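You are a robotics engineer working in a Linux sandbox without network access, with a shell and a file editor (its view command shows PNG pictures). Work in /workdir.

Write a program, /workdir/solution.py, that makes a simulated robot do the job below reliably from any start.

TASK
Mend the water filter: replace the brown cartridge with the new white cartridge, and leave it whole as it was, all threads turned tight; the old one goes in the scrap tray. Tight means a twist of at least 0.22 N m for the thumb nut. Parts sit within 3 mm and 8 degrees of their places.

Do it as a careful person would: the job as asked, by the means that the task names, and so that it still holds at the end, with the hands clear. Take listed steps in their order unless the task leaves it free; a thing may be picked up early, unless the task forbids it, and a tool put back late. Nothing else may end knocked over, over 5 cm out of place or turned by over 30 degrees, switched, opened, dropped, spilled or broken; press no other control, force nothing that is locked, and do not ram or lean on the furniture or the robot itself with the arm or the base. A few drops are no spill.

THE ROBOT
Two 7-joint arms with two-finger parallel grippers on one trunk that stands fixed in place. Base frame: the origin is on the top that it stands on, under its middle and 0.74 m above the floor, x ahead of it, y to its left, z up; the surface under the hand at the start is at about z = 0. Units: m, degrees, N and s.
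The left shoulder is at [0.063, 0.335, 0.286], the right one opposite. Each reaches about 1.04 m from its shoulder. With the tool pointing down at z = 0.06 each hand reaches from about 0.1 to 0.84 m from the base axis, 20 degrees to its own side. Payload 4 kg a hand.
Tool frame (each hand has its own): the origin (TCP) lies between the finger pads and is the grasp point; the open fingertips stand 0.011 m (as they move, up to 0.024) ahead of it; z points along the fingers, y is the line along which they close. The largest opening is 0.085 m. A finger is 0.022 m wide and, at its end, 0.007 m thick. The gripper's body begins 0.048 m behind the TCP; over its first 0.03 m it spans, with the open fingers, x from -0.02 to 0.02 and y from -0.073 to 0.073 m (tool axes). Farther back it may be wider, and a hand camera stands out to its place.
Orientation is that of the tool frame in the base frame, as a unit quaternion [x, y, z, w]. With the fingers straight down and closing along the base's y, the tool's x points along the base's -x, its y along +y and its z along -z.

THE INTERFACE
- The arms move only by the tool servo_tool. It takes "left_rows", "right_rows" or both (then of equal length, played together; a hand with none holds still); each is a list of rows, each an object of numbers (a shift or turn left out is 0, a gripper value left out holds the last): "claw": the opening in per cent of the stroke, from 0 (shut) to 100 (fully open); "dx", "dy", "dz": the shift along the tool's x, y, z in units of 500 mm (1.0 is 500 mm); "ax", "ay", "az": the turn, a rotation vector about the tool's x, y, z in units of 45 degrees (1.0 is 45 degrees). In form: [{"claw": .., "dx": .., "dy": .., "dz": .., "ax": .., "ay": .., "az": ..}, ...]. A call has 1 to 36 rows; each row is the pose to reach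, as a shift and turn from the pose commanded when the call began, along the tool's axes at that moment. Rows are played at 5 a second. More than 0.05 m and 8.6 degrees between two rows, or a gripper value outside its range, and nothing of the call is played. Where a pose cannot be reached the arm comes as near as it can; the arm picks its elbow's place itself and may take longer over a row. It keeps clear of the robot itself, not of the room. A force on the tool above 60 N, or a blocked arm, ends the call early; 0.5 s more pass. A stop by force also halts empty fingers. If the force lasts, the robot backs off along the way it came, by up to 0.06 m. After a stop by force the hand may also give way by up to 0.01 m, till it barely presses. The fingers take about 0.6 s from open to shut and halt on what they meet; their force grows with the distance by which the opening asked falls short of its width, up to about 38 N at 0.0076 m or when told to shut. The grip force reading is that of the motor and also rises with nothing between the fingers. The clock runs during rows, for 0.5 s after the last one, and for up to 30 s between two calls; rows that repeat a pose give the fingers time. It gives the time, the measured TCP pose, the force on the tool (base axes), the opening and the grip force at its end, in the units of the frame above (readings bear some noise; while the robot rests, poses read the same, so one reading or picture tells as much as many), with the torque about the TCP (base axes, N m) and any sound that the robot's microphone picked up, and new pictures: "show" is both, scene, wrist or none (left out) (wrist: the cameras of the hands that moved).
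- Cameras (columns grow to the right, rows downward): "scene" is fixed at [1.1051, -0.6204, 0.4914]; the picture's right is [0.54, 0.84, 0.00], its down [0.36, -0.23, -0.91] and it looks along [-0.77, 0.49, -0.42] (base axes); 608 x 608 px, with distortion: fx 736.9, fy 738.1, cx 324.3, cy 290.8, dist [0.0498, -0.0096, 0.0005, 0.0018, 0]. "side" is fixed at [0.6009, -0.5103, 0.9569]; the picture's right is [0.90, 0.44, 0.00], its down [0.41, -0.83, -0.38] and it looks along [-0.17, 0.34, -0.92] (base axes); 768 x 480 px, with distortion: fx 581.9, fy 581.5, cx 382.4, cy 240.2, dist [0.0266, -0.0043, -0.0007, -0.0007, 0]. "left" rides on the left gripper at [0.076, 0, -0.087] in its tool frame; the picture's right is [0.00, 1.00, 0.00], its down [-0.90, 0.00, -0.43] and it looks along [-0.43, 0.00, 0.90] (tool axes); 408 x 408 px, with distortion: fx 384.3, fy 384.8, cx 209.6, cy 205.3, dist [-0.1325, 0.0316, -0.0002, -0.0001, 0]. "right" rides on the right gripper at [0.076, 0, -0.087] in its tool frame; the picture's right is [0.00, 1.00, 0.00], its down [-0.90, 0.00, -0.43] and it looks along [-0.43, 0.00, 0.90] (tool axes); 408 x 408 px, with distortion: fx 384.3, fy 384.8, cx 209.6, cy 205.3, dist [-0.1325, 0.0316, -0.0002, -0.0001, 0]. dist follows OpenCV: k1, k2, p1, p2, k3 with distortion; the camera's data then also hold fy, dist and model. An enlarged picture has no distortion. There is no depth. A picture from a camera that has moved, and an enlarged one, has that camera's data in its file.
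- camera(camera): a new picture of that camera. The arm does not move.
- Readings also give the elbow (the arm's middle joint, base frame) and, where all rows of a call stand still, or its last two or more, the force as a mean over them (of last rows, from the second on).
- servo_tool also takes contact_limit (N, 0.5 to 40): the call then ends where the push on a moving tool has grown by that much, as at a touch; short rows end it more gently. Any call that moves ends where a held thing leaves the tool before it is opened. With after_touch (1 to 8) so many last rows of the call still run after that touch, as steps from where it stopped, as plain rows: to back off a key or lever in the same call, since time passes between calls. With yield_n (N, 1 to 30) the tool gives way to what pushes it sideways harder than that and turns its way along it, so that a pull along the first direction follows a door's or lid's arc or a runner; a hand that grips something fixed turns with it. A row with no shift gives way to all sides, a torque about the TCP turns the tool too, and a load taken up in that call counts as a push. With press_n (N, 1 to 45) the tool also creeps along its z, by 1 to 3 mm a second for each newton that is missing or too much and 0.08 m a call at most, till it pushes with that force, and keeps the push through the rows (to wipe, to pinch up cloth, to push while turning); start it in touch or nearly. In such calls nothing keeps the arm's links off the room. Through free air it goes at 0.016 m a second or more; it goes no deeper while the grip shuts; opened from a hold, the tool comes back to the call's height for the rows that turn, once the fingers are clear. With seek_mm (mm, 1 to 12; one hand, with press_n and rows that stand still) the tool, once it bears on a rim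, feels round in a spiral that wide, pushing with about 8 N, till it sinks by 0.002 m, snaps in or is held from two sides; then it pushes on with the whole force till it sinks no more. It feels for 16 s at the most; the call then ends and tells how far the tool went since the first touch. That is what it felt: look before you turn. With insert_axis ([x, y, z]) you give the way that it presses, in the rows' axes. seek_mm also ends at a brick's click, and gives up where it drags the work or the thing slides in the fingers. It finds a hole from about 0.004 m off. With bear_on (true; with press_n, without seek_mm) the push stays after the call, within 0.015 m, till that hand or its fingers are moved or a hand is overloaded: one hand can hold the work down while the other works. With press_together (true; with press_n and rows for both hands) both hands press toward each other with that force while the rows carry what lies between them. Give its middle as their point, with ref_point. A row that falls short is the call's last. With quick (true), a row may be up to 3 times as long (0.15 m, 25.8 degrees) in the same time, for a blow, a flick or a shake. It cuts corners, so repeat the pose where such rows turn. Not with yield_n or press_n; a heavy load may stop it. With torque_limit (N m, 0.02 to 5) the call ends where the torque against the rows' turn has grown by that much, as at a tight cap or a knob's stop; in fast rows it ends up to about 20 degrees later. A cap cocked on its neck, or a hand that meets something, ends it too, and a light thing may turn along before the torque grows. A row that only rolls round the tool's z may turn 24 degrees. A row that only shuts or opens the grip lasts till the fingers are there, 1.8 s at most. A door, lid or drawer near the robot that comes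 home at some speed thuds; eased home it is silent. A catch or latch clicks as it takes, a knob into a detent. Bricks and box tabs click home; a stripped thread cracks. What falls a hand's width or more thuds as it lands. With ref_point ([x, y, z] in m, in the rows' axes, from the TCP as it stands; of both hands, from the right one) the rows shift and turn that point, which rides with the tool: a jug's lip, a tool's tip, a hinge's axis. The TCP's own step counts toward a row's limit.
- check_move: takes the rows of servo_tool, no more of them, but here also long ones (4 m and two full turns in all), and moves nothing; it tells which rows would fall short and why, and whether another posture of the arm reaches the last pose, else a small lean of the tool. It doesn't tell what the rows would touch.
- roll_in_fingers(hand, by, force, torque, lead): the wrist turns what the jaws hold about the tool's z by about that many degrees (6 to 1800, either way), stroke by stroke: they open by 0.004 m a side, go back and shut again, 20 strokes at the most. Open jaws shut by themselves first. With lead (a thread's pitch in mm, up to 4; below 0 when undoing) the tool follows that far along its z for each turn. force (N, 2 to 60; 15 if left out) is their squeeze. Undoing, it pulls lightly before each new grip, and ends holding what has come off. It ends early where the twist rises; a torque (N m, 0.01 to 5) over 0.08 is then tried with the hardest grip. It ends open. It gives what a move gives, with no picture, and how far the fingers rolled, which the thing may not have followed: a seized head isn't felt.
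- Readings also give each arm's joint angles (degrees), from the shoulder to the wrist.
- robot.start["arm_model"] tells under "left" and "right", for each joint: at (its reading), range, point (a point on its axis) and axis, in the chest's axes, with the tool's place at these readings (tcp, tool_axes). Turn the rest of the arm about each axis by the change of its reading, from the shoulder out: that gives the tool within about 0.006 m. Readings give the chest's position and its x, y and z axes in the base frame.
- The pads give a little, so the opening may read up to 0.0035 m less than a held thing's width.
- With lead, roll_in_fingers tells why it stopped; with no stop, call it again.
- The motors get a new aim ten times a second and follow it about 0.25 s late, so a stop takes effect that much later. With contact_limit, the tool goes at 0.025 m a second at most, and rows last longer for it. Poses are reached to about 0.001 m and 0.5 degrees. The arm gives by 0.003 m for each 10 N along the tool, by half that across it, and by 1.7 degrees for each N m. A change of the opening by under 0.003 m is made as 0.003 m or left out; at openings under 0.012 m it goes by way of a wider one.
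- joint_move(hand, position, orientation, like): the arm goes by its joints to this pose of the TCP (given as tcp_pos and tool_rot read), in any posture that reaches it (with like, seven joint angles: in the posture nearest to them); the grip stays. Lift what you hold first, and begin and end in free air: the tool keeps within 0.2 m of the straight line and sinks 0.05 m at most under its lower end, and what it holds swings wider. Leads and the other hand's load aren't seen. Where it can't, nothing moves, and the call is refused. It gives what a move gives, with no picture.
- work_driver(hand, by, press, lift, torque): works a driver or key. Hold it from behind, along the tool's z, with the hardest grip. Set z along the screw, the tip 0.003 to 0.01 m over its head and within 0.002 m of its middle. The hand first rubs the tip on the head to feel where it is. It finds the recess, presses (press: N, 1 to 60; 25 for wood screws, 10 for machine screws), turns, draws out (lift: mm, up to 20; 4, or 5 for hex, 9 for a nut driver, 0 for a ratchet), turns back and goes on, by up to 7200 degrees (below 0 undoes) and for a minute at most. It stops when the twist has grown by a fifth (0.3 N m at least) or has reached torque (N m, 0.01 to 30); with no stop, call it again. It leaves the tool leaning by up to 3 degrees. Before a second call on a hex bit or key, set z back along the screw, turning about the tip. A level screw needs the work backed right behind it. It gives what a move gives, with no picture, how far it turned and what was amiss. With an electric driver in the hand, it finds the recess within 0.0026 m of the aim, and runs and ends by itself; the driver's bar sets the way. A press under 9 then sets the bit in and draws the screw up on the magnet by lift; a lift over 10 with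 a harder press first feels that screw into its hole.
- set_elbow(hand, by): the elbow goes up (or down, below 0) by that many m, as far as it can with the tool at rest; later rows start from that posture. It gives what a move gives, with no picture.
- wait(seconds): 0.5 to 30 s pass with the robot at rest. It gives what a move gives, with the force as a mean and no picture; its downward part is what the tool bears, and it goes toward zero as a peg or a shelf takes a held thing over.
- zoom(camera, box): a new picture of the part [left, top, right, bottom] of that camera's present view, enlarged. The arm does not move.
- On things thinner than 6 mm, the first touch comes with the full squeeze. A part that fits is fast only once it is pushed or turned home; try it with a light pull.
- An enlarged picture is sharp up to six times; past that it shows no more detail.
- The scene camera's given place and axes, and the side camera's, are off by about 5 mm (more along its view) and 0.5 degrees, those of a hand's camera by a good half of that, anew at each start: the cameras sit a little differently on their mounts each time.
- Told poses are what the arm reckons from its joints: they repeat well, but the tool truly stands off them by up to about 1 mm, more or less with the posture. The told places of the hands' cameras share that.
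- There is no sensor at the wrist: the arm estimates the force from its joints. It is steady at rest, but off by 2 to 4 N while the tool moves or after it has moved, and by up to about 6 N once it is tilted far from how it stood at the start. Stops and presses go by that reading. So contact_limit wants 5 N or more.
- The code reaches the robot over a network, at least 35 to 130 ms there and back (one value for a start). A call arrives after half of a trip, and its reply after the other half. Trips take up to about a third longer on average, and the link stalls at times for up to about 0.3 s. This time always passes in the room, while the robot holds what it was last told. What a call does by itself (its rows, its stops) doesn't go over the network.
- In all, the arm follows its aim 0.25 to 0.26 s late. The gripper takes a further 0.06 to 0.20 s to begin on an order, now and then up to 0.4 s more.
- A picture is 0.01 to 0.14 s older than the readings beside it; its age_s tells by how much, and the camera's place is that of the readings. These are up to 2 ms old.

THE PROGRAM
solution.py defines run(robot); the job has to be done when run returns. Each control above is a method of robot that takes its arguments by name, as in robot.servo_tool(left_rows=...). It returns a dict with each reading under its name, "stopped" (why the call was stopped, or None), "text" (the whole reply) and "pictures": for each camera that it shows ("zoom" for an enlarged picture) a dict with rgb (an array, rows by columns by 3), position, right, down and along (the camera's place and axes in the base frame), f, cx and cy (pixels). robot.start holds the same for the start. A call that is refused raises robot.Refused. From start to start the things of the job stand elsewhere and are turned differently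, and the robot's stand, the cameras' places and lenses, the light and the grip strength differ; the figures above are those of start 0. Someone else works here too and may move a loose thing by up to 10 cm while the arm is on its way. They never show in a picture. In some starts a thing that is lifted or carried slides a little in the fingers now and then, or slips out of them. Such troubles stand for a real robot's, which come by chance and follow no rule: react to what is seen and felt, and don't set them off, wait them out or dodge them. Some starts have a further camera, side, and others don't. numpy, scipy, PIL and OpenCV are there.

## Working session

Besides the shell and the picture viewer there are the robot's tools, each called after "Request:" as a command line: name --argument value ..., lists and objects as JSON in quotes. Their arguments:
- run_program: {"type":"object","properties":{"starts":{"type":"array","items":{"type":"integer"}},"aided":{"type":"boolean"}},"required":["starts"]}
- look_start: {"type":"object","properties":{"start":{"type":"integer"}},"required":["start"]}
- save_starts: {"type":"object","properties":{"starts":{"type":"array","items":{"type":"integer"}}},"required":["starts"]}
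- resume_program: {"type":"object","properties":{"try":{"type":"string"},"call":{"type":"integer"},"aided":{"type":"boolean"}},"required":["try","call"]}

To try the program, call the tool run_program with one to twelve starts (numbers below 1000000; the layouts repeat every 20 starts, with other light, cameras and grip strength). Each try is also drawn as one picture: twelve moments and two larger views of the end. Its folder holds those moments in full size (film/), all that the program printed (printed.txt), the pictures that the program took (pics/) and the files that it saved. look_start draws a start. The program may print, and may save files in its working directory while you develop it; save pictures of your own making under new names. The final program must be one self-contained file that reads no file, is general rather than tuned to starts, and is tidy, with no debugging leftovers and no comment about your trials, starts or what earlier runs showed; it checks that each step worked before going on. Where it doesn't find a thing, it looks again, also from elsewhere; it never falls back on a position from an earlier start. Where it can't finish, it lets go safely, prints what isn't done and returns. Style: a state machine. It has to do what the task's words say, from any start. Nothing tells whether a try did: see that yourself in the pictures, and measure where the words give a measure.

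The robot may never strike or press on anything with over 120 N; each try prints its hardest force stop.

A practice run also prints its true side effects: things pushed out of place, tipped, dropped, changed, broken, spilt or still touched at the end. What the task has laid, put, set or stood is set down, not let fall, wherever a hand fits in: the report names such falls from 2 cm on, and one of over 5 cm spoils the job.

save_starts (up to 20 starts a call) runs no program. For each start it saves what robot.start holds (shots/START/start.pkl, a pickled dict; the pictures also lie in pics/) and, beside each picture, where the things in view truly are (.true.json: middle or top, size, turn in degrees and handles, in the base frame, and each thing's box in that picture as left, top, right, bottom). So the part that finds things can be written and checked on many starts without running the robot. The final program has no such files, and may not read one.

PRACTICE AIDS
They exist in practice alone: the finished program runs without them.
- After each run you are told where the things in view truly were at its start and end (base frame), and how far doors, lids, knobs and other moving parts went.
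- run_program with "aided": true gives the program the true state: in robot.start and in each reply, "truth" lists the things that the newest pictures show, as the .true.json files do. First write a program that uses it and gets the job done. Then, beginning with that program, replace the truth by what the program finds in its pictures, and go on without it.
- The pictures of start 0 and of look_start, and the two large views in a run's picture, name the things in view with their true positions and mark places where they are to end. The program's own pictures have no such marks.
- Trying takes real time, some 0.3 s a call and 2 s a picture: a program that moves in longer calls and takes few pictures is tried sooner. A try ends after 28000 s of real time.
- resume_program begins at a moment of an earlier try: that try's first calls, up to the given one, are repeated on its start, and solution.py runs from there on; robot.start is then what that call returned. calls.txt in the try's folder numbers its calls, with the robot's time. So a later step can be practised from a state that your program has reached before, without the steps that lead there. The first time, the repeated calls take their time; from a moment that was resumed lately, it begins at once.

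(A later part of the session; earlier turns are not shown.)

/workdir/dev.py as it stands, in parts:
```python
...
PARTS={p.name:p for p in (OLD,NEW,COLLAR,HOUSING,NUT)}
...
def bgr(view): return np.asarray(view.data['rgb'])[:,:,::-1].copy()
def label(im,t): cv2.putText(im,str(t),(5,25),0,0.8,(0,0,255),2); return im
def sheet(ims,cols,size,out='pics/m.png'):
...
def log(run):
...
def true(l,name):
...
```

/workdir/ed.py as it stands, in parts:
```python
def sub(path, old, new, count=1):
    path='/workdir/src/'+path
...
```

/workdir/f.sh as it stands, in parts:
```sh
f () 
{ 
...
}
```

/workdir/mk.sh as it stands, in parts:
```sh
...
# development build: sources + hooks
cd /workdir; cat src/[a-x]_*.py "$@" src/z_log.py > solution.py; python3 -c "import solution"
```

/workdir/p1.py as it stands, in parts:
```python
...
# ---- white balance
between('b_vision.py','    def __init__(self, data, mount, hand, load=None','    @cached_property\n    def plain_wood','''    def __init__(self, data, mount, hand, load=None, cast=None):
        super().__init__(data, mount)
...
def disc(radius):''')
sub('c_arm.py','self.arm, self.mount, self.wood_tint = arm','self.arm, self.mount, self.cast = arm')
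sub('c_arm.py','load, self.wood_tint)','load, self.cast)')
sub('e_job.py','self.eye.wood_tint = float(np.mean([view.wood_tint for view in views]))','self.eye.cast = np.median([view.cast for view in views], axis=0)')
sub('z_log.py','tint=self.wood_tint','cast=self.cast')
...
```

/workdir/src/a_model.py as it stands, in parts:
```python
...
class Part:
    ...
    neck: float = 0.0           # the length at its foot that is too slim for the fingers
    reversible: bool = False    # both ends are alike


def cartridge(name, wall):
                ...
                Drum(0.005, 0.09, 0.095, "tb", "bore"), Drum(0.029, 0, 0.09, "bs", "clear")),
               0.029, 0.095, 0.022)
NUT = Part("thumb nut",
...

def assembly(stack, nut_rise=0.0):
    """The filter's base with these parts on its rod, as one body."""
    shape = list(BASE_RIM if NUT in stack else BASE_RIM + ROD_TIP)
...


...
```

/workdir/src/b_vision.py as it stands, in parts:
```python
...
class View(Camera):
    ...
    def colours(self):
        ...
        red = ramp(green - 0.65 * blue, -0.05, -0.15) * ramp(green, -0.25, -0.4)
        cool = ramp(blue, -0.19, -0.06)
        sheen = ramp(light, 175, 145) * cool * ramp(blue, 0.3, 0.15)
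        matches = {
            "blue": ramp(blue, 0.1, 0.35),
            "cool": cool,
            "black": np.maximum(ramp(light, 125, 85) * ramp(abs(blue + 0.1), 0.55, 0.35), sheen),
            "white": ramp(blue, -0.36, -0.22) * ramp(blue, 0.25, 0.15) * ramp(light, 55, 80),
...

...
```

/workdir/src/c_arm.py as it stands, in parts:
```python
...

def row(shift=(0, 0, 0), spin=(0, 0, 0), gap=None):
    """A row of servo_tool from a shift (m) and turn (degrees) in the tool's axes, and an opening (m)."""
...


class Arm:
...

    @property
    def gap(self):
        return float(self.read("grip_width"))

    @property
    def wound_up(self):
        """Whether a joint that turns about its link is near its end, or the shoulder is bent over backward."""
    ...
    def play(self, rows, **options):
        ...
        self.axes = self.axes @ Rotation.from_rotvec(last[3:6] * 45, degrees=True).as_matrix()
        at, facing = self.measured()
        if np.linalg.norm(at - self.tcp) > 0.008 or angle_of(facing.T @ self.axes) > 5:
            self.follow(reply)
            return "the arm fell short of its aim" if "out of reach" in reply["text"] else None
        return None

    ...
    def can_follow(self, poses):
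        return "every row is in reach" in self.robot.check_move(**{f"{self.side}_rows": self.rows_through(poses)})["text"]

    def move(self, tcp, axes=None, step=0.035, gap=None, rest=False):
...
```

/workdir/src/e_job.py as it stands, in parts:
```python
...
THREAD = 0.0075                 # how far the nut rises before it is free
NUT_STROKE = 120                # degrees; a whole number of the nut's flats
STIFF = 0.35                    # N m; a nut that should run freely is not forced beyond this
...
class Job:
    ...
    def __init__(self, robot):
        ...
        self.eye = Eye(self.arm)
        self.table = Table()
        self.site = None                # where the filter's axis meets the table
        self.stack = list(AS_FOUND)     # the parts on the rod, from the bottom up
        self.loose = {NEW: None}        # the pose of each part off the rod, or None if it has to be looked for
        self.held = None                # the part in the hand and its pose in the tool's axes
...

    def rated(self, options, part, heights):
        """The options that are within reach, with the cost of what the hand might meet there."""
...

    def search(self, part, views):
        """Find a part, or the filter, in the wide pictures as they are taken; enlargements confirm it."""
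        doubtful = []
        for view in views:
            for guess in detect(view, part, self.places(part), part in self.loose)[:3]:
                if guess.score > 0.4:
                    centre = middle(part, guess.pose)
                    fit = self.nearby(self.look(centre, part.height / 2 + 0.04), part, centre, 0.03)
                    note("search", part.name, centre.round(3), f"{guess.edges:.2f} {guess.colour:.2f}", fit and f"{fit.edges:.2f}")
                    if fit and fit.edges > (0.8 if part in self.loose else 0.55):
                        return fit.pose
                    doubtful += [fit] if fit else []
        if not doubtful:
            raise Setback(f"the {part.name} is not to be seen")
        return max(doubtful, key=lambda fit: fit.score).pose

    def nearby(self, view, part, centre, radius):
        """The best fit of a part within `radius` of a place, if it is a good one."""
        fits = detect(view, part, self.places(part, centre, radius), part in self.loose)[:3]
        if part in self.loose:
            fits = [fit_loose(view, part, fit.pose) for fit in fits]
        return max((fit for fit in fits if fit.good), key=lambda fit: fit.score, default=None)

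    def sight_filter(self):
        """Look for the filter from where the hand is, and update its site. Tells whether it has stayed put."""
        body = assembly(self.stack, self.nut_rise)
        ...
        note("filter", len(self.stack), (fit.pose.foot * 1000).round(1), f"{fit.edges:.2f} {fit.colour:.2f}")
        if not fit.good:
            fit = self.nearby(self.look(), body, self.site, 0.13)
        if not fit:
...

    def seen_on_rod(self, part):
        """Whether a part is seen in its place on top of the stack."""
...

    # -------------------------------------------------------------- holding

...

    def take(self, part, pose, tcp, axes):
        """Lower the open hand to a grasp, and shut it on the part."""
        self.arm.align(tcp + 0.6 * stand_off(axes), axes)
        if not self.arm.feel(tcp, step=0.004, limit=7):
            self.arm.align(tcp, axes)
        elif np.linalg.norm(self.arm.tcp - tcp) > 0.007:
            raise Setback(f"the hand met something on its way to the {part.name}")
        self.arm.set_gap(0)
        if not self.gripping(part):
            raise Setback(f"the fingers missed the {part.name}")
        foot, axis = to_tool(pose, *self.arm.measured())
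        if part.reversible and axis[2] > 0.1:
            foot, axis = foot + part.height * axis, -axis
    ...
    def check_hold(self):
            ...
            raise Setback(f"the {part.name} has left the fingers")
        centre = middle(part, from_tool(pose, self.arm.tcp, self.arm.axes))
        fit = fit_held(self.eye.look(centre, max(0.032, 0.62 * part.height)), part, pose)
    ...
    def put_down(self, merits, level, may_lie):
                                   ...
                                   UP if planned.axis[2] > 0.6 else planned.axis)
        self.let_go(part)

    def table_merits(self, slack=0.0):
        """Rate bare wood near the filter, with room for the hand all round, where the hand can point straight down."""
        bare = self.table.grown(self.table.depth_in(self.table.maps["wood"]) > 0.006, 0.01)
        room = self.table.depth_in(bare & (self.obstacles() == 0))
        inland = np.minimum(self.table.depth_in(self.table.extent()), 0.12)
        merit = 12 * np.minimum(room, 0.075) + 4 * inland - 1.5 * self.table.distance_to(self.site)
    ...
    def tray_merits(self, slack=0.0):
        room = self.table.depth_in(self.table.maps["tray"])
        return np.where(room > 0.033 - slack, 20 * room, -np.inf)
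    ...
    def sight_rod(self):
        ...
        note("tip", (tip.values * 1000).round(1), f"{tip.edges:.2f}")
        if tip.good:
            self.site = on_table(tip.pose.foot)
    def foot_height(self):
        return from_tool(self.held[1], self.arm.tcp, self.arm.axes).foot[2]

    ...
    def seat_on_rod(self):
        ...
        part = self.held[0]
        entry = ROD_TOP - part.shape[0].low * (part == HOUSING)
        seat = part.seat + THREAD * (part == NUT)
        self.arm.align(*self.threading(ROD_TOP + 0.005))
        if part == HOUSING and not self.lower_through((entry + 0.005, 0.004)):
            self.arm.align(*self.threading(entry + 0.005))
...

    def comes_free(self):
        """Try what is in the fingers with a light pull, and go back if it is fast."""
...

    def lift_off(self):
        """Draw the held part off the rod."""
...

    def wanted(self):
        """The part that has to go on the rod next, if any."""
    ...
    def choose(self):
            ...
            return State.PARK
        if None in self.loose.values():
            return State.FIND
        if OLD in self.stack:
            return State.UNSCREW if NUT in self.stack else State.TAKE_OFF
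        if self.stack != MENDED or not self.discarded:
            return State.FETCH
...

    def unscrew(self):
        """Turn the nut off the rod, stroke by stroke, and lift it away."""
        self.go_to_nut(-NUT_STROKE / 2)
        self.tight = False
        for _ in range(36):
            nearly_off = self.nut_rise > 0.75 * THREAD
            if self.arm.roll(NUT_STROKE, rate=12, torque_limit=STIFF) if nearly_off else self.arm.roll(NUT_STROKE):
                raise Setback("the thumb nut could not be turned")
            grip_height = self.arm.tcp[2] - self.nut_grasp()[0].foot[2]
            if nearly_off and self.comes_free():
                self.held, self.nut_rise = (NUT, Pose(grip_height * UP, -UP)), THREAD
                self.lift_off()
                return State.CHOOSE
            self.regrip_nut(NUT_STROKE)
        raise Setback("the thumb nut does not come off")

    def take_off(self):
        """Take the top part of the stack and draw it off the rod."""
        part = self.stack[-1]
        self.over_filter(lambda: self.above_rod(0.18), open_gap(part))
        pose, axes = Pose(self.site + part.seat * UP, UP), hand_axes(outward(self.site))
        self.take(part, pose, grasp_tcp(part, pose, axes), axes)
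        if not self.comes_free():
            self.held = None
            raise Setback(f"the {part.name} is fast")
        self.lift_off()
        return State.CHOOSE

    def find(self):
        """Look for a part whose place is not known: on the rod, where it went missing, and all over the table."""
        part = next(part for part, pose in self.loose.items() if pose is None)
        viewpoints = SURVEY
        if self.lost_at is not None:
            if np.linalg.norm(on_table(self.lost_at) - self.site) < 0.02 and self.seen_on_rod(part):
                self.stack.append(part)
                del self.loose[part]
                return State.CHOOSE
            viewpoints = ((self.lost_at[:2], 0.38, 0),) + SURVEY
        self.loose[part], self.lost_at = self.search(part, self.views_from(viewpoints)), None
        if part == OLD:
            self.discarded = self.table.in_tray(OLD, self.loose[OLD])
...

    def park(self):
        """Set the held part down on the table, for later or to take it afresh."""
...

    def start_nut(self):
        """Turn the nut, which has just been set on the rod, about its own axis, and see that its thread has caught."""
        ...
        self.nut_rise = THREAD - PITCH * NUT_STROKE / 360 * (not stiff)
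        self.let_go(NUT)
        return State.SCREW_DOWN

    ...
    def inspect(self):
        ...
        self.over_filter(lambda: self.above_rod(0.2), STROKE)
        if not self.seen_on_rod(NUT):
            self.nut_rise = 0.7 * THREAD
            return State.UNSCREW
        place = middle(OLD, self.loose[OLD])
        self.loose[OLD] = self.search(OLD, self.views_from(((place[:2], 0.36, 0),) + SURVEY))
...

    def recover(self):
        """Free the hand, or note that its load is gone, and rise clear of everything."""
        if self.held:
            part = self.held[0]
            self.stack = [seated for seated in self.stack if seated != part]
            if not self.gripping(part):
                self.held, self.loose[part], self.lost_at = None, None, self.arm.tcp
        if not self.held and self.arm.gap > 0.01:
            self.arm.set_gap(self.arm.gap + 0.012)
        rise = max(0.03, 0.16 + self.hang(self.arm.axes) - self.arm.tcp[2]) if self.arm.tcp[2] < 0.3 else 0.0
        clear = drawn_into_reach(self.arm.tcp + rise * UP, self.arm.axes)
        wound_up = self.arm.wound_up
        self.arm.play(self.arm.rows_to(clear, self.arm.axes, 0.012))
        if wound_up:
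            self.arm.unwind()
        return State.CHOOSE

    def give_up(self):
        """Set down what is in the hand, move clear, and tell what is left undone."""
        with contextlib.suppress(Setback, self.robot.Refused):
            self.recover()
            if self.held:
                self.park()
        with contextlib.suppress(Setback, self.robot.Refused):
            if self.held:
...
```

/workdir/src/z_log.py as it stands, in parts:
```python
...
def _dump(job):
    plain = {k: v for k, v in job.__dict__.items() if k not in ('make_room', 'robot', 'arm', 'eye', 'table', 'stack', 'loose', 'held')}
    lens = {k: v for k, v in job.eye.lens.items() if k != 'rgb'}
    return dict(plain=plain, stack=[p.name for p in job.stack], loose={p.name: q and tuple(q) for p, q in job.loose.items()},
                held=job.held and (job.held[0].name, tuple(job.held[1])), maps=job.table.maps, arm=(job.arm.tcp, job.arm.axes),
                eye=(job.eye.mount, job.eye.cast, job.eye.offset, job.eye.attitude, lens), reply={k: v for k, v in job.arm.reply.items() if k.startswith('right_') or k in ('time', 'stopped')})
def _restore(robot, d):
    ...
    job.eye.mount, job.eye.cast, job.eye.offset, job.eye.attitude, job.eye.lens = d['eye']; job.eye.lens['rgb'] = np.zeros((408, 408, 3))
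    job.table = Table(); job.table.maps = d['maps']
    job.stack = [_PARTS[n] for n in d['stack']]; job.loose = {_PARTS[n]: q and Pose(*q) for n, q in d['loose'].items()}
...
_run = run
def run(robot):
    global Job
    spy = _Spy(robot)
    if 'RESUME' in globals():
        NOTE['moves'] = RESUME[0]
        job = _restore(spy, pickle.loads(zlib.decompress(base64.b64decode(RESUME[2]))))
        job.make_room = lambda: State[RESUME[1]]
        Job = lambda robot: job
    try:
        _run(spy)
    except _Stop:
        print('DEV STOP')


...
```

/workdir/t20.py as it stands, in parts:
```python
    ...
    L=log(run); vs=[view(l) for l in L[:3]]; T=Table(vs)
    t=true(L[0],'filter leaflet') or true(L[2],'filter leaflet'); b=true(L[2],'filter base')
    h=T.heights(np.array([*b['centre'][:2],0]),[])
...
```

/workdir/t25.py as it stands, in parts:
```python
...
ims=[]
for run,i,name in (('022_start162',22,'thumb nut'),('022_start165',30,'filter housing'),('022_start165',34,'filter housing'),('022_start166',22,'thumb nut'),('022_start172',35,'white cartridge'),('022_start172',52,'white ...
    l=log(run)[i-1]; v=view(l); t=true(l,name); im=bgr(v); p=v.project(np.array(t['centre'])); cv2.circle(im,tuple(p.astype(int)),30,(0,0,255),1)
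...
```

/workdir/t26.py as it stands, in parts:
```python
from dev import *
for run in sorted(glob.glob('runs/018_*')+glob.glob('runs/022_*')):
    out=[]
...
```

```bash
cd /workdir && python3 - <<'E'
from ed import *
sub('b_vision.py','''        cool = ramp(blue, -0.19, -0.06)
        sheen = ramp(light, 175, 145) * cool * ramp(blue, 0.3, 0.15)
''','''        dark = np.maximum(ramp(light, 45, 30), ramp(light, 125, 85) * ramp(abs(blue + 0.1), 0.55, 0.35))
        sheen = ramp(light, 175, 145) * ramp(blue, -0.31, -0.2) * ramp(blue, 0.3, 0.15)
''')
sub('b_vision.py','''"cool": cool,''','''"cool": ramp(blue, -0.19, -0.06),''')
sub('b_vision.py','''np.maximum(ramp(light, 125, 85) * ramp(abs(blue + 0.1), 0.55, 0.35), sheen)''','''np.maximum(dark, sheen)''')
E
python3 t26.py; . ./f.sh; f 022_start162 | grep -n -E "pull|UNSCREW|Setback|DROP" | head -40; f 018_start143 | head -90
```

```text
141 []
143 []
148 []
149 []
153 []
156 []
162 []
165 []
166 ['#30 top L104/229 b-0.24 m0.66', '#31 top L99/192 b-0.23 m0.78']
167 []
170 []
172 []
11:[55] UNSCREW call 26 #11
13:pull True 0.1 5.8 #12
14:pull True 0.0 6.2 #12
15:pull True 2.4 6.7 #12
16:pull True 1.9 7.1 #12
17:pull True 4.2 7.5 #12
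18:pull True 3.1 7.9 #12
19:pull True 3.0 8.3 #12
20:pull True 3.2 8.7 #12
21:pull True 3.7 9.2 #12
22:pull True 3.4 9.5 #12
23:pull True 3.1 9.5 #12
24:pull True 3.5 9.5 #12
25:pull True 4.5 9.5 #12
26:pull True 3.3 9.5 #12
27:pull True 2.9 9.5 #12
28:pull True 3.9 9.5 #12
29:pull False 7.0 9.5 #12
35:pull False 7.0 7.5 #16
38:DROP housing [ 0.529 -0.266  0.249] #17
39:Setback in PARK: dropped on purpose #17
45:pull False 7.0 7.5 #20
48:DROP sealing collar [ 0.556 -0.128  0.095] #21
49:Setback in PARK: dropped on purpose #21
55:pull False 7.0 7.5 #24
58:DROP brown cartridge [ 0.435 -0.267  0.236] #25
59:Setback in DISCARD: dropped on purpose #25
65:pull False 7.0 7.5 #27
66:DROP brown cartridge [ 0.435 -0.267  0.18 ] #27
67:Setback in TAKE_OFF: dropped on purpose #27
73:pull False 7.0 7.5 #29
74:DROP brown cartridge [ 0.435 -0.268  0.192] #29
75:Setback in TAKE_OFF: dropped on purpose #29
81:pull False 7.0 7.5 #31
84:Setback in DISCARD: no free place for the brown cartridge #37
87:Setback in DISCARD: no free place for the brown cartridge #42
90:Setback in DISCARD: no way to reach there #45
93:Setback in DISCARD: no way to reach there #45
96:Setback in DISCARD: no way to reach there #45
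99:Setback in DISCARD: no way to reach there #45
[0] MAKE_ROOM call 0 #0
unwind [  26.8   14.5   61.6   86.9  -12.7   86.1 -145.1] #0
unwound [15.1 38.  10.3 46.4 -6.2 96.3  3.2] #0
[12] SURVEY call 4 #0
search filter [ 0.42  -0.178  0.065] 0.80 1.00 0.76 #4
[20] CALIBRATE call 11 #4
filter 4 [ 420.9 -176.8   -1.7] 0.80 1.00 #5
mount [ 424.1 -175.1   -0.1] [-0.8 -1.6 -4. ] [0.18 0.09 0.09] 0.88 #9
[52] FIND call 23 #9
search white cartridge [ 0.717 -0.255  0.022] 0.91 1.00 0.96 #11
[55] UNSCREW call 26 #11
filter 4 [ 423.7 -175.    -0.2] 0.88 1.00 #12
pull True -0.4 6.7 #12
pull False 7.0 7.1 #12
hold thumb nut [ 1.4  0.  28.5] slant -0.5 was [ 0.  0. 28.] -0.0 0.99 #13
[194] PARK call 110 #13
hold thumb nut [ 1.3  0.  28.6] slant -0.4 was [ 1.4  0.  28.5] -0.5 0.99 #15
[207] TAKE_OFF call 120 #15
filter 3 [ 424.3 -175.4   -0.2] 0.84 1.00 #16
pull False 7.0 7.5 #16
hold housing [-0.2  0.6 85.8] slant 0.3 was [-0.6  0.  85.8] 0.5 0.95 #17
[228] PARK call 135 #17
hold housing [-0.4  0.1 85.9] slant 0.4 was [-0.2  0.6 85.8] 0.3 0.97 #19
[242] TAKE_OFF call 145 #19
filter 2 [ 424.4 -175.2   -0.4] 0.94 0.99 #20
pull False 7.0 7.5 #20
hold sealing collar [ 0.5  0.  25.5] slant -0.0 was [ 0.8 -0.  25.4] 0.1 0.99 #21
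[261] PARK call 160 #21
hold sealing collar [ 0.6  0.  25.4] slant -0.1 was [ 0.5  0.  25.5] -0.0 0.99 #23
[273] TAKE_OFF call 170 #23
filter 1 [ 424.5 -175.4    0. ] 0.90 1.00 #24
pull False 7.0 7.5 #24
hold brown cartridge [-1.8  0.2 70.8] slant 0.7 was [ 0.4 -0.  70.2] -0.3 0.99 #25
[294] DISCARD call 185 #25
hold brown cartridge [ 0.4  0.2 70. ] slant -0.4 was [-1.8  0.2 70.8] 0.7 1.00 #27
[307] FETCH call 195 #27
loose white cartridge [ 715.9 -254.7   19.7] [0.01 1.   0.  ] 0.97 1.00 #28
hold white cartridge [-52.5  -0.2  45.4] slant 60.2 was [-52.3  -0.   45.3] 60.2 0.99 #29
[325] PARK call 210 #29
hold white cartridge [-52.5  -0.2  45.3] slant 60.2 was [-52.5  -0.2  45.4] 60.2 1.00 #31
[341] FETCH call 220 #31
loose white cartridge [ 580.  -152.9   38.1] [0. 0. 1.] 0.99 1.00 #32
hold white cartridge [-0.1  0.  69.5] slant -0.1 was [-0.5 -0.  69.4] 0.1 0.97 #33
[359] FIT call 234 #33
filter 0 [ 424.3 -175.7   -0.5] 0.89 1.00 #34
tip [ 0.2  0.  -0. ] 0.97 #35
hold white cartridge [-0.1 -0.  69.6] slant -0.1 was [-0.1  0.  69.5] -0.1 1.00 #36
hold white cartridge [-0.1 -0.  69.5] slant -0.1 was [-0.1 -0.  69.6] -0.1 1.00 #37
seat white cartridge [ 0.7 -0.6 95.6] [0.3 0.5 1.1] #37
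hold white cartridge [ 0.4  0.  69.6] slant -0.6 was [-0.1 -0.  69.5] -0.1 0.94 #38
seat white cartridge [ 0.4 -0.6  0.1] [1.3 1.1 0.8] #38
on rod white cartridge [ 0.5 -0.9  0.3] 0.98 0.92 #39
[393] FETCH call 255 #39
loose sealing collar [ 352.  -321.1    6.9] [0. 0. 1.] 0.99 1.00 #40
hold sealing collar [-0.2  0.  25.8] slant -0.2 was [ 0.1 -0.  26. ] 0.1 0.99 #41
[409] FIT call 269 #41
filter 1 [ 424.9 -176.4   -0.2] 0.85 0.93 #42
tip [-0.4  1.  -0. ] 0.92 #43
hold sealing collar [-0.3  0.  25.9] slant -0.1 was [-0.2  0.  25.8] -0.2 0.98 #44
hold sealing collar [-0.3  0.  25.9] slant 0.2 was [-0.3  0.  25.9] -0.1 0.99 #45
seat sealing collar [ 0.5  0.4 18.9] [ 1.  -0.1  0.5] #45
   stopped:  it sank and bears again, or is held from two sides; the commanded pose is now t #45
hold sealing collar [-0.7 -0.  25.3] slant 0.9 was [-0.3  0.  25.9] 0.2 0.97 #46
seat sealing collar [-0.8 -0.1  0.1] [1.2 1.5 0.1] #46
on rod sealing collar [-1.1 -0.2 -0.2] 0.98 1.00 #47
[438] FETCH call 288 #47
loose housing [ 488.4 -334.1   51.5] [0. 0. 1.] 0.07 0.00 #48
Setback in FETCH: the housing is not where it was #49
[441] RECOVER call 293 #49
[445] FIND call 295 #49
search housing [ 0.222 -0.182  0.032] 0.84 1.00 None #51
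search housing [ 0.237 -0.14   0.032] 0.79 1.00 0.64 #52
search housing [ 0.26  -0.19   0.032] 0.72 1.00 None #53
search housing [ 0.494 -0.383  0.032] 0.43 1.00 None #55
unwind [ -89.7  -23.5 -106.8   86.3  -22.6   86.6   26.1] #55
unwound [14.1 37.6  8.  46.9 -5.1 95.6  2.9] #55
search housing [ 0.179 -0.454  0.032] 0.61 1.00 None #57
search housing [ 0.065 -0.316  0.032] 0.50 1.00 None #58
search housing [ 0.566 -0.369  0.05 ] 0.70 1.00 0.89 #60
[475] FETCH call 313 #60
loose housing [ 565.3 -369.2   47.4] [0. 0. 1.] 0.96 1.00 #61
hold housing [-0.5  0.1 85. ] slant 0.3 was [-0.6  0.  85.5] 0.5 0.99 #62
[495] FIT call 326 #62
filter 2 [ 423.9 -175.8   -0.5] 0.86 1.00 #63
tip [ 0.7  0.1 -0. ] 0.94 #64
hold housing [-0.4  0.6 85. ] slant 0.3 was [-0.5  0.1 85. ] 0.3 0.98 #65
hold housing [-1.3  0.2 85.2] slant 0.7 was [-0.4  0.6 85. ] 0.3 0.93 #66
seat housing [-0.9  0.3  0.2] [0.3 0.5 1.4] #66
on rod housing [-0.8 -0.1  0.1] 0.99 1.00 #67
[524] FETCH call 348 #67
```

```bash
cd /workdir && cat > t27.py <<'E'
from dev import *
for run in sorted(glob.glob('runs/01[2-8]_*')+glob.glob('runs/022_*')):
    try: L=log(run[5:])
    except Exception as e: continue
    ys=[(l['tag'],true(l,'filter base')) for l in L if true(l,'filter base')]
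    if not ys: continue
    a=ys[0][1]; k=[i for i,(t,_) in enumerate(ys) if 'lift_off' in t]
    if not k: continue
    b=ys[k[0]][1]; c=ys[-1][1]
    print(run[5:],'after unscrew',round(b['yaw']-a['yaw'],1),(np.subtract(b['centre'],a['centre'])*1000).round(),'end',round(c['yaw']-a['yaw'],1),(np.subtract(c['centre'],a['centre'])*1000).round())
E
python3 t27.py
```

```text
013_start120 after unscrew 1.0 [1. 0. 0.] end 1.0 [0. 0. 0.]
013_start124 after unscrew -1.0 [0. 0. 0.] end -1.0 [0. 0. 0.]
013_start129 after unscrew 0.0 [0. 1. 0.] end 0.0 [0. 1. 0.]
014_start120 after unscrew 0.0 [0. 0. 0.] end -1.0 [3. 1. 0.]
014_start124 after unscrew 0.0 [0. 0. 0.] end -1.0 [-1.  0.  0.]
014_start131 after unscrew 0.0 [0. 0. 0.] end 0.0 [0. 0. 0.]
014_start135 after unscrew 0.0 [0. 0. 0.] end 0.0 [0. 0. 0.]
018_start141 after unscrew 0.0 [ 0. -1.  0.] end 21.0 [-2.  0.  0.]
018_start143 after unscrew -1.0 [ 0. -1.  0.] end -1.0 [-1. -1.  0.]
018_start148 after unscrew 0.0 [0. 0. 0.] end 0.0 [-2.  0.  0.]
018_start149 after unscrew 0.0 [0. 0. 0.] end 0.0 [0. 1. 0.]
018_start153 after unscrew 0.0 [0. 0. 0.] end 0.0 [0. 0. 0.]
018_start156 after unscrew 0.0 [0. 1. 0.] end 0.0 [0. 0. 0.]
022_start162 after unscrew 6.0 [3. 0. 0.] end 6.0 [3. 0. 0.]
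022_start165 after unscrew 0.0 [1. 0. 0.] end 0.0 [1. 0. 0.]
022_start166 after unscrew 0.0 [1. 0. 0.] end 0.0 [0. 0. 0.]
022_start167 after unscrew 0.0 [1. 0. 0.] end 0.0 [1. 0. 0.]
022_start170 after unscrew 1.0 [0. 0. 0.] end 1.0 [0. 0. 0.]
022_start172 after unscrew 0.0 [1. 0. 0.] end 0.0 [1. 0. 0.]
```

```bash
cd /workdir && sed -i 's/nut_rise/rise/g' src/e_job.py src/a_model.py && python3 - <<'E'
from ed import *
E_='e_job.py'
sub('a_model.py','''    """The filter's base with these parts on its rod, as one body."""''','''    """The filter's base with these parts on its rod, as one body; the last stands `rise` over its seat."""''')
sub('a_model.py','seat = part.seat + rise * (part == NUT)','seat = part.seat + rise * (part == stack[-1])')
sub('a_model.py','''    reversible: bool = False    # both ends are alike
''','''    reversible: bool = False    # both ends are alike
    hollow: float = 0.0         # how far over its foot its bore begins
''')
sub('a_model.py','''               0.029, 0.095, 0.022)''','''               0.029, 0.095, 0.022, hollow=0.09)''')

sub(E_,'''NUT_STROKE = 120 ''','''SEATED = 0.0035                 # a part that is seen no higher than this over its seat is on it
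NUT_STROKE = 120 ''')
between(E_,'        self.rise = 0.0  ','    def rated(self','''        self.rise = 0.0                 # how far the top part of the stack stands over its seat
        self.astray = False             # whether that part has fallen there, and has to be taken off again
        self.missed = []                # the hand's attitudes in which the last grasps have failed
        self.setbacks = []              # for each one, the state and how far the work had got
        self.surveyed = self.calibrated = self.discarded = self.tight = False

    # -------------------------------------------------------------- moving about

    def obstacles(self, but=None):
        return self.table.heights(self.site, [(p, pose) for p, pose in self.loose.items() if pose and p != but])

    def bulk(self):
        """Points that fill the hand and its load, in the tool's axes."""
        points = hand_points(self.arm.gap)
        if self.held:
            part, pose = self.held
            marks = itertools.product([0], [part.radius], np.arange(8) * np.pi / 4, np.linspace(0, part.height, 4), [0])
            points = np.vstack([points, surface_points(np.array(list(marks)), pose)[0]])
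        return points

    def route(self, tcp, axes):
        """Up, across over everything on the way, and down to a pose."""
        stops = [(self.arm.tcp, self.arm.axes), (tcp, axes)]
        twists = [wrapped(bearing(facing[:, 0]) - outward(point)) for point, facing in stops]
        if abs(twists[0] - twists[1]) > 150:    # the shorter way round may lead past the wrist's end
            halfway = (self.arm.tcp + tcp) / 2
            stops.insert(1, (halfway, hand_axes(outward(halfway) + np.mean(twists))))
        heights, bulk = cv2.dilate(self.obstacles(), disc(5)), self.bulk()
        if not self.held and np.linalg.norm(on_table(tcp - self.arm.tcp)) > 0.05:
            heights = np.maximum(heights, HOUSING.height)   # loose things may have been moved
        level = 0.0
        for (start, attitude), (end, facing) in zip(stops, stops[1:]):
            spin = Rotation.from_matrix(attitude.T @ facing).as_rotvec(degrees=True)
            for share in np.linspace(0, 1, 25):
                points = on_table(start + share * (end - start)) + bulk @ (attitude @ turn(spin, share)).T
                level = max(level, (self.table.at(heights, points) - points[:, 2]).max() + 0.015)
        over = [(drawn_into_reach(on_table(point) + max(point[2], level) * UP, facing), facing)
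                for point, facing in stops]
        return over + [(tcp, axes)]

    def travel(self, tcp, axes, gap=None, may_unwind=True):
        if not alike((tcp, axes), self.arm.pose, 0.02, 15):
            for stop in self.route(tcp, axes)[:-1]:
                if not alike(stop, self.arm.pose) and not alike(stop, (tcp, axes)):
                    self.arm.move(*stop, gap=gap)
        self.arm.move(tcp, axes, gap=gap, rest=True)
        if may_unwind and not self.held and self.arm.wound_up:
            self.arm.unwind()
            self.travel(tcp, axes, gap, may_unwind=False)

''')
sub('c_arm.py','''def row(shift''','''def alike(one, other, distance=0.002, degrees=1.0):
    """Whether two poses of the hand (TCP, axes) are that near each other."""
    return np.linalg.norm(one[0] - other[0]) < distance and angle_of(one[1].T @ other[1]) < degrees


def row(shift''')
sub('c_arm.py','''    @property
    def gap(self):''','''    @property
    def pose(self):
        return self.tcp, self.axes

    @property
    def gap(self):''')
sub('c_arm.py','''        at, facing = self.measured()
        if np.linalg.norm(at - self.tcp) > 0.008 or angle_of(facing.T @ self.axes) > 5:
''','''        if not alike(self.measured(), self.pose, 0.008, 5):
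''')
sub('c_arm.py','''            at, facing = self.measured()
            if np.linalg.norm(at - tcp) < 0.00035 and angle_of(facing.T @ axes) < 0.3:
                break
            self.tcp, self.axes = at, facing
''','''            if alike(self.measured(), (tcp, axes), 0.00035, 0.3):
                break
            self.tcp, self.axes = self.measured()
''')
sub('c_arm.py','''        return "every row is in reach" in self.robot.check_move(**{f"{self.side}_rows": self.rows_through(poses)})["text"]
''','''        reply = self.robot.check_move(**{f"{self.side}_rows": self.rows_through(poses)})
        return "every row is in reach" in reply["text"]
''')
sub(E_,'''        self.table = Table()
        for view in views:
            self.table.note(view)
        return views''','''        self.table = Table(views)
        return views''')
between(E_,'    def search(self','    def sight_filter(','''    def search(self, part, views):
        """Find a part, or the filter, in the wide pictures as they are taken; enlargements confirm it."""
        doubtful = []
        for view in views:
            for guess in detect(view, part, self.places(part), part in self.loose)[:3]:
                if guess.score > 0.4:
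                    centre = middle(part, guess.pose)
                    fit = self.nearby(self.look(centre, part.height / 2 + 0.04), part, centre, 0.03)
                    note("search", part.name, centre.round(3), f"{guess.edges:.2f} {guess.colour:.2f}", fit and f"{fit.edges:.2f} {fit.colour:.2f} {fit.in_sight:.2f}")
                    if fit and fit.score > (0.8 if part in self.loose else 0.5):
                        return fit.pose
                    doubtful += [fit] if fit else []
        if not doubtful:
            raise Setback(f"the {part.name} is not to be seen")
        return max(doubtful, key=lambda fit: fit.score).pose

    def nearby(self, view, part, centre, radius):
        """The best fit of a part, or the filter, within `radius` of a place, if it is a good one."""
        fits = detect(view, part, self.places(part, centre, radius), part in self.loose)[:3]
        if part in self.loose:
            fits = [fit_loose(view, part, fit.pose) for fit in fits]
        fits = [fit for fit in fits if fit.in_sight > 0.6 and fit.good(0.6 if part in self.loose else 0.5)]
        return max(fits, key=lambda fit: fit.score, default=None)

''')
sub(E_,'''        if not fit.good:
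            fit = self.nearby(self.look(), body''','''        if not fit.good(0.5):
            fit = self.nearby(self.look(), body''')
between(E_,'    def seen_on_rod(','    # -------------------------------------------------------------- holding','''    def rise_on_rod(self, part):
        """How far over its seat a part is seen on the rod; None if it is not there."""
        self.travel(*self.above_rod(0.2), STROKE)
        seat, span = self.site + part.seat * UP, ROD_TOP - part.seat - part.hollow
        view = self.look(seat + (part.height + span / 2) * UP, 0.04 + span / 2)
        shape = tuple(drum._replace(edges=drum.edges.replace("b", "")) for drum in part.shape if drum.face)
        fits = [fit_outline([view], shape, lambda shift: Pose(seat + rise * UP + shift, UP), [0.001, 0.001, 0.003], 0.003)
                for rise in np.arange(0, span + 0.003, 0.005)]
        fit = max(fits, key=lambda fit: fit.score)
        note("on rod", part.name, ((fit.pose.foot - seat) * 1000).round(1), f"{fit.edges:.2f} {fit.colour:.2f} {fit.in_sight:.2f}")
        if fit.edges > 0.6 and fit.colour > 0.35 and np.linalg.norm(fit.values[:2]) < 0.006:
            return max(fit.pose.foot[2] - part.seat, 0.0)
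        return None

    def found_on_rod(self, part):
        """Look for a part on the rod, and if it is there, count it to the stack."""
        rise = self.rise_on_rod(part)
        if rise is not None:
            del self.loose[part]
            self.stack.append(part)
            in_order = self.stack in (AS_FOUND[:len(self.stack)], MENDED[:len(self.stack)])
            self.astray = rise > SEATED or part == NUT or not in_order
            self.rise = rise * self.astray
        return rise is not None

''')
between(E_,'    def take(self','        self.arm.set_gap(0)','''    def take(self, part, pose, tcp, axes):
        """Lower the open hand to a grasp, and shut it on the part."""
        for _ in range(2):
            self.arm.align(tcp + 0.6 * stand_off(axes), axes)
            if not self.arm.feel(tcp, step=0.004, limit=7):
                self.arm.align(tcp, axes)
            if np.linalg.norm(self.arm.tcp - tcp) < 0.007:
                break
            note("met", ((self.arm.tcp - tcp) * 1000).round(1), self.arm.read("contact_force"))
        else:
            raise Setback(f"the hand met something on its way to the {part.name}")
''')
sub(E_,'''self.table.depth_in(self.table.maps["tray"])''','''self.table.depth_in(self.table.closed(self.table.maps["tray"], 0.008))''')
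sub(E_,'        if tip.good:','        if tip.good(0.5):')
sub(E_,'entry = ROD_TOP - part.shape[0].low * (part == HOUSING)','entry = ROD_TOP - part.hollow')
sub(E_,'if part == HOUSING and not self.lower_through','if part.hollow and not self.lower_through')
between(E_,'    def comes_free(','    def wanted(','''    def break_nut_loose(self):
        """Give the nut its first stroke, bearing down on it so that the base does not turn along."""
        grasp = self.arm.tcp
        self.arm.move(grasp - 0.005 * UP)
        if self.arm.roll(NUT_STROKE):
            raise Setback("the thumb nut could not be turned")
        self.arm.move(grasp)
        self.regrip_nut(NUT_STROKE)

    def comes_free(self):
        """Try what is in the fingers with a light pull, and go back if it is fast."""
        start, before = self.arm.tcp, self.arm.measured()[0]
        self.arm.feel(start + 0.007 * UP, step=0.001)
        free = self.arm.measured()[0][2] > before[2] + 0.0017
        note("pull", free, round((self.arm.measured()[0][2] - before[2]) * 1000, 1), round(self.rise * 1000, 1))
        if not free:
            self.arm.move(start)
        return free

    def lift_off(self):
        """Draw the held part off the rod; if the weight shows that the filter comes along, set it back."""
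        start = self.arm.tcp
        self.arm.move(start + (ROD_TOP + 0.015 - self.foot_height()) * UP, step=0.012, rest=True)
        note("weight", self.arm.read("contact_force"))
        if self.arm.read("contact_force")[2] < -8:
            self.arm.feel(start - 0.01 * UP, limit=10)
            self.held = None
            raise Setback(f"the {self.stack[-1].name} is still fast")
        self.unstack(self.held[0])
        self.check_hold()

    def unstack(self, part):
        if part in self.stack:
            self.stack.remove(part)
            self.rise, self.astray = 0.0, False

''')
sub(E_,'''        if None in self.loose.values():
            return State.FIND
''','''        if None in self.loose.values():
            return State.FIND
        if self.astray:
            return State.TAKE_OFF
''')
between(E_,'    def unscrew(self','    def park(self','''    def unscrew(self):
        """Turn the nut off the rod, stroke by stroke, and lift it away."""
        self.go_to_nut(-NUT_STROKE / 2)
        self.tight = False
        if self.rise < PITCH:
            self.break_nut_loose()
        for _ in range(30):
            nearly_off = self.rise > 0.75 * THREAD
            if self.arm.roll(NUT_STROKE, rate=12, torque_limit=STIFF) if nearly_off else self.arm.roll(NUT_STROKE):
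                self.astray = nearly_off
                raise Setback("the thumb nut could not be turned")
            grip_height = self.arm.tcp[2] - self.nut_grasp()[0].foot[2]
            if nearly_off and self.comes_free():
                self.held = (NUT, Pose(grip_height * UP, -UP))
                self.lift_off()
                return State.CHOOSE
            self.regrip_nut(NUT_STROKE)
        raise Setback("the thumb nut does not come off")

    def take_off(self):
        """Take the top part of the stack and draw it off the rod."""
        part = self.stack[-1]
        self.over_filter(lambda: self.above_rod(max(0.18, part.seat + self.rise + part.height + 0.05)), open_gap(part))
        pose, axes = Pose(self.site + (part.seat + self.rise) * UP, UP), hand_axes(outward(self.site))
        self.take(part, pose, grasp_tcp(part, pose, axes), axes)
        if self.comes_free():
            self.lift_off()
            return State.CHOOSE
        if part == NUT:     # it has fallen back on the rod and caught the thread
            self.unstack(NUT)
            return State.START_NUT
        self.held = None
        raise Setback(f"the {part.name} is fast")

    def find(self):
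        """Look for a part whose place is not known: on the rod, where it went missing, and all over the table."""
        part = next(part for part, pose in self.loose.items() if pose is None)
        lost_at, self.lost_at = self.lost_at, self.site     # if this search fails, the next begins at the rod
        viewpoints = SURVEY
        if lost_at is not None:
            if np.linalg.norm(on_table(lost_at) - self.site) < 0.04 and self.found_on_rod(part):
                return State.CHOOSE
            viewpoints = ((lost_at[:2], 0.38, 0),) + SURVEY
        pose = self.search(part, self.views_from(viewpoints))
        if np.linalg.norm(on_table(middle(part, pose)) - self.site) < 0.012:
            raise Setback(f"the {part.name} seems to be on the rod")
        self.loose[part] = pose
        if part == OLD:
            self.discarded = self.table.in_tray(OLD, pose)
        return State.CHOOSE

    def fetch(self):
        """Take up the part that is needed next. If that fails, the part has to be found anew."""
        part = self.wanted() or OLD
        try:
            tcp, axes = self.approach(part)
            self.missed.append(axes)
            self.take(part, self.loose[part], tcp, axes)
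        except Setback:
            self.loose[part], self.lost_at = None, middle(part, self.loose[part])
            raise
        del self.loose[part]
        self.missed.clear()
        self.arm.move(drawn_into_reach(self.arm.tcp + 0.025 * UP, axes), step=0.01, rest=True)
        self.check_hold()
        return State.CHOOSE

''')
sub(E_,'''    def take(self, part''','''    def approach(self, part):
        """Bring the open hand close to a loose part, and look at it from there. Returns the grasp (TCP, axes)."""
        for _ in range(4):
            pose = self.loose[part]
            options = [Option(cost + 0.4 * sum(angle_of(axes.T @ failed) < 25 for failed in self.missed), tcp, axes)
                       for cost, tcp, axes in grasp_options(part, pose)]
            _, tcp, axes = self.best(self.rated(options, part, self.obstacles(but=part)))
            self.travel(tcp + stand_off(axes), axes, open_gap(part))
            fit = fit_loose(self.look(middle(part, pose), part.height / 2 + 0.03), part, pose)
            note("loose", part.name, (middle(part, fit.pose) * 1000).round(1), fit.pose.axis.round(2), f"{fit.edges:.2f} {fit.colour:.2f} {fit.in_sight:.2f}")
            if not fit.good():
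                fit = self.nearby(self.look(), part, middle(part, pose), 0.13)
            if not fit:
                raise Setback(f"the {part.name} is not where it was")
            self.loose[part] = fit.pose
            grasps = [(angle_of(grasp.axes.T @ axes), grasp) for grasp in grasp_options(part, fit.pose)]
            degrees, grasp = min(grasps, key=lambda pair: pair[0], default=(180, None))
            if degrees < 12 and np.linalg.norm(grasp.tcp - tcp) < 0.012:
                return grasp.tcp, grasp.axes
        raise Setback(f"the {part.name} keeps moving")

    def take(self, part''')
between(E_,'''        self.stack.append(part)
        self.let_go(part)''','    def start_nut(','''        self.let_go(part)
        self.loose[part], self.lost_at = None, self.site
        if not self.found_on_rod(part) or self.astray:
            raise Setback(f"the {part.name} is not on its seat")
        return State.CHOOSE

''')
sub(E_,'''        self.let_go(NUT)
        return State.SCREW_DOWN''','''        self.let_go(NUT)
        return State.CHOOSE''')
sub(E_,'''        if not self.seen_on_rod(NUT):
            self.rise = 0.7 * THREAD
            return State.UNSCREW
''','''        rise = self.rise_on_rod(NUT)
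        if rise is None:
            raise Setback("the thumb nut is not to be seen on the rod")
        if rise > SEATED:
            self.rise = rise
            return State.UNSCREW
''')
between(E_,'    def recover(self','    def give_up(','''    def recover(self):
        """Free the hand, or note that its load is gone, and rise clear of everything.

        Where the same step has failed twice, the arm takes an easy posture and the table is surveyed again.
        """
        if self.held:
            part = self.held[0]
            self.unstack(part)
            if not self.gripping(part):
                self.held, self.loose[part], self.lost_at = None, None, self.arm.tcp
        if not self.held and self.arm.gap > 0.01:
            self.arm.set_gap(self.arm.gap + 0.012)
        hang = -(self.bulk() @ self.arm.axes.T)[:, 2].min()
        lift = max(0.03, 0.16 + hang - self.arm.tcp[2]) if self.arm.tcp[2] < 0.3 else 0.0
        clear = drawn_into_reach(self.arm.tcp + lift * UP, self.arm.axes)
        wound_up = self.arm.wound_up
        self.arm.play(self.arm.rows_to(clear, self.arm.axes, 0.012))
        stuck = any(self.setbacks.count(last) > 1 for last in self.setbacks[-1:])
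        if wound_up or stuck:
            self.arm.unwind()
        self.surveyed &= not stuck
        return State.CHOOSE

''')
between(E_,'def run(robot):',None,'''def run(robot):
    job, state, steps = Job(robot), State.MAKE_ROOM, 0
    while state is not State.END:
        steps += state is not State.CHOOSE
        if steps > MOST_STEPS or len(job.setbacks) > MOST_SETBACKS:
            state = State.GIVE_UP
        try:
            state = getattr(job, state.name.lower())()
        except (Setback, robot.Refused) as trouble:
            print(f"Setback in {state.name}: {trouble}")
            job.setbacks.append((state, tuple(job.stack)))
            state = State.RECOVER
''')
sub(E_,'''from_tool(self.held[1], self.arm.tcp, self.arm.axes)''','''from_tool(self.held[1], *self.arm.pose)''',9)
sub(E_,'''from_tool(pose, self.arm.tcp, self.arm.axes)''','''from_tool(pose, *self.arm.pose)''',9)
sub('z_log.py',"'stack', 'loose', 'held')}","'stack', 'loose', 'held', 'setbacks')}")
sub('z_log.py',"maps=job.table.maps,","maps=job.table.maps, leaflet=job.table.leaflet,")
sub('z_log.py',"job.table.maps = d['maps']","job.table.maps, job.table.leaflet = d['maps'], d['leaflet']; job.setbacks = []")
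E
./mk.sh; grep -n "hang(\|\.good\b[^(]\|seen_on_rod" src/*.py; python3 -m pyflakes solution.py 2>/dev/null | head
```

```text
(no output)
```

```bash
cd /workdir && python3 - <<'E'
from ed import *
E_='e_job.py'
between(E_,'    def found_on_rod(','    # -------------------------------------------------------------- holding','''    def found_on_rod(self, part):
        """Look for a part on the rod, if that has room for it, and count it to the stack if it is there."""
        stack = self.stack + [part]
        rise = self.rise_on_rod(part) if stack in (AS_FOUND[:len(stack)], MENDED[:len(stack)]) else None
        if rise is not None:
            del self.loose[part]
            self.stack, self.astray = stack, bool(rise > SEATED or part == NUT)
            self.rise = rise * self.astray
        return rise is not None

''')
E
cat > t28.py <<'E'
# offline check of rise_on_rod's fit and of route timing
from dev import *
NAMES={'housing':'filter housing'}
for run in sorted(glob.glob('runs/018_*')[:3]+glob.glob('runs/022_*')):
    out=[]
    for i,l in enumerate(log(run[5:])):
        if 'seen_on_rod' not in l['tag']: continue
        v=view(l); site=on_table(l['point']); row_=[]
        for part in PARTS.values():
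            seat, span = site + part.seat * UP, ROD_TOP - part.seat - part.hollow
            shape = tuple(drum._replace(edges=drum.edges.replace("b", "")) for drum in part.shape if drum.face)
            fits = [fit_outline([v], shape, lambda shift: Pose(seat + rise * UP + shift, UP), [0.001, 0.001, 0.003], 0.003) for rise in np.arange(0, span + 0.003, 0.005)]
            fit = max(fits, key=lambda fit: fit.score)
            t=true(l,NAMES.get(part.name,part.name)); on=t and np.linalg.norm(np.array(t['centre'][:2])-site[:2])<0.01
            if fit.edges>0.6 and fit.colour>0.35 and np.linalg.norm(fit.values[:2])<0.006:
                row_.append(f"{part.name[:5]} {(fit.pose.foot[2]-part.seat)*1000:.1f}/{(t['centre'][2]-part.height/2-part.seat)*1000 if on else float('nan'):.0f} e{fit.edges:.2f}")
        out.append(f'#{i+1} '+', '.join(row_))
    print(run[-3:],' | '.join(out))
E
python3 t28.py; ./mk.sh x_drop.py
```

```text
143 #39 white 0.5/0 e0.98 | #47 seali -0.0/-0 e0.97 | #67 housi 0.2/1 e1.00 | #76 housi 0.2/1 e1.00, thumb -0.2/1 e0.93
149 #17 housi 0.6/1 e0.98 | #41 white 1.4/0 e0.98 | #48 seali -0.0/-0 e0.97 | #85 housi 0.2/1 e0.99 | #94 housi 0.2/1 e1.00, thumb 1.3/1 e0.98
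156 #34 white 1.2/0 e0.99 | #41 seali -0.0/-0 e0.97 | #48 seali 24.0/-0 e0.61, housi 0.5/1 e1.00, thumb 1.9/nan e0.62 | #58 housi 0.6/1 e0.99, thumb 0.0/1 e0.98
162 #26 brown 1.1/0 e0.96 | #28 brown 1.0/0 e0.96 | #30 brown 1.3/0 e0.96
165 #49 white 0.5/0 e0.95 | #63 seali -0.4/-0 e0.98 | #90 housi 0.3/1 e0.96 | #101 housi 0.2/1 e0.96, thumb -0.2/1 e0.98
166 #41 white 1.3/0 e0.88 | #48 seali 0.0/-0 e0.96 | #54 housi 0.4/1 e0.99 | #71 housi 0.4/1 e1.00, thumb 0.4/1 e0.98
167 #31 brown 0.8/0 e0.90 | #62 white 1.3/nan e0.94 | #75 seali -0.6/-0 e0.96
170 #63 white 0.8/0 e0.92 | #73 seali -0.2/-0 e0.97
172 #21 seali -0.7/-0 e0.98 | #27 brown 0.3/0 e0.89
```

```bash
cd /workdir && cat > t29.py <<'E'
from dev import *
ims=[]
for run,i,name in (('022_start167',62,'white cartridge'),('018_start156',48,'thumb nut')):
    L=log(run); l=L[i-1]; print(run,i,l['point'],[ (k+1,true(L[k],name) and true(L[k],name)['centre']) for k in range(i-3,i+3)])
    ims.append(label(bgr(view(l)),f'{run[-3:]} {i}'))
sheet(ims,2,408)
E
python3 t29.py; tail -c 300 solution.py; grep -c "dropped on purpose" solution.py
```

```text
022_start167 62 [ 0.48 -0.14  0.11] [(60, [0.553, -0.28, 0.052]), (61, [0.553, -0.28, 0.052]), (62, [0.553, -0.28, 0.052]), (63, [0.553, -0.28, 0.052]), (64, [0.553, -0.28, 0.052]), (65, [0.553, -0.28, 0.052])]
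018_start156 48 [ 0.47 -0.21  0.11] [(46, [0.625, -0.26, 0.01]), (47, [0.625, -0.26, 0.01]), (48, [0.625, -0.26, 0.01]), (49, [0.625, -0.26, 0.01]), (50, [0.625, -0.259, 0.034]), (51, [0.444, -0.218, 0.154])]
n('notes.txt', 'a') as f:
        print(*words, f'#{len(LOG)}', file=f)
_print = print
def print(*words, **k):
    if 'file' not in k: note(*words)
    _print(*words, **k)
np.set_printoptions(suppress=True)
MOST_SETBACKS = globals().get('DEV_SETBACKS', 6)
MOST_STEPS = globals().get('DEV_STEPS', 50)
1
```

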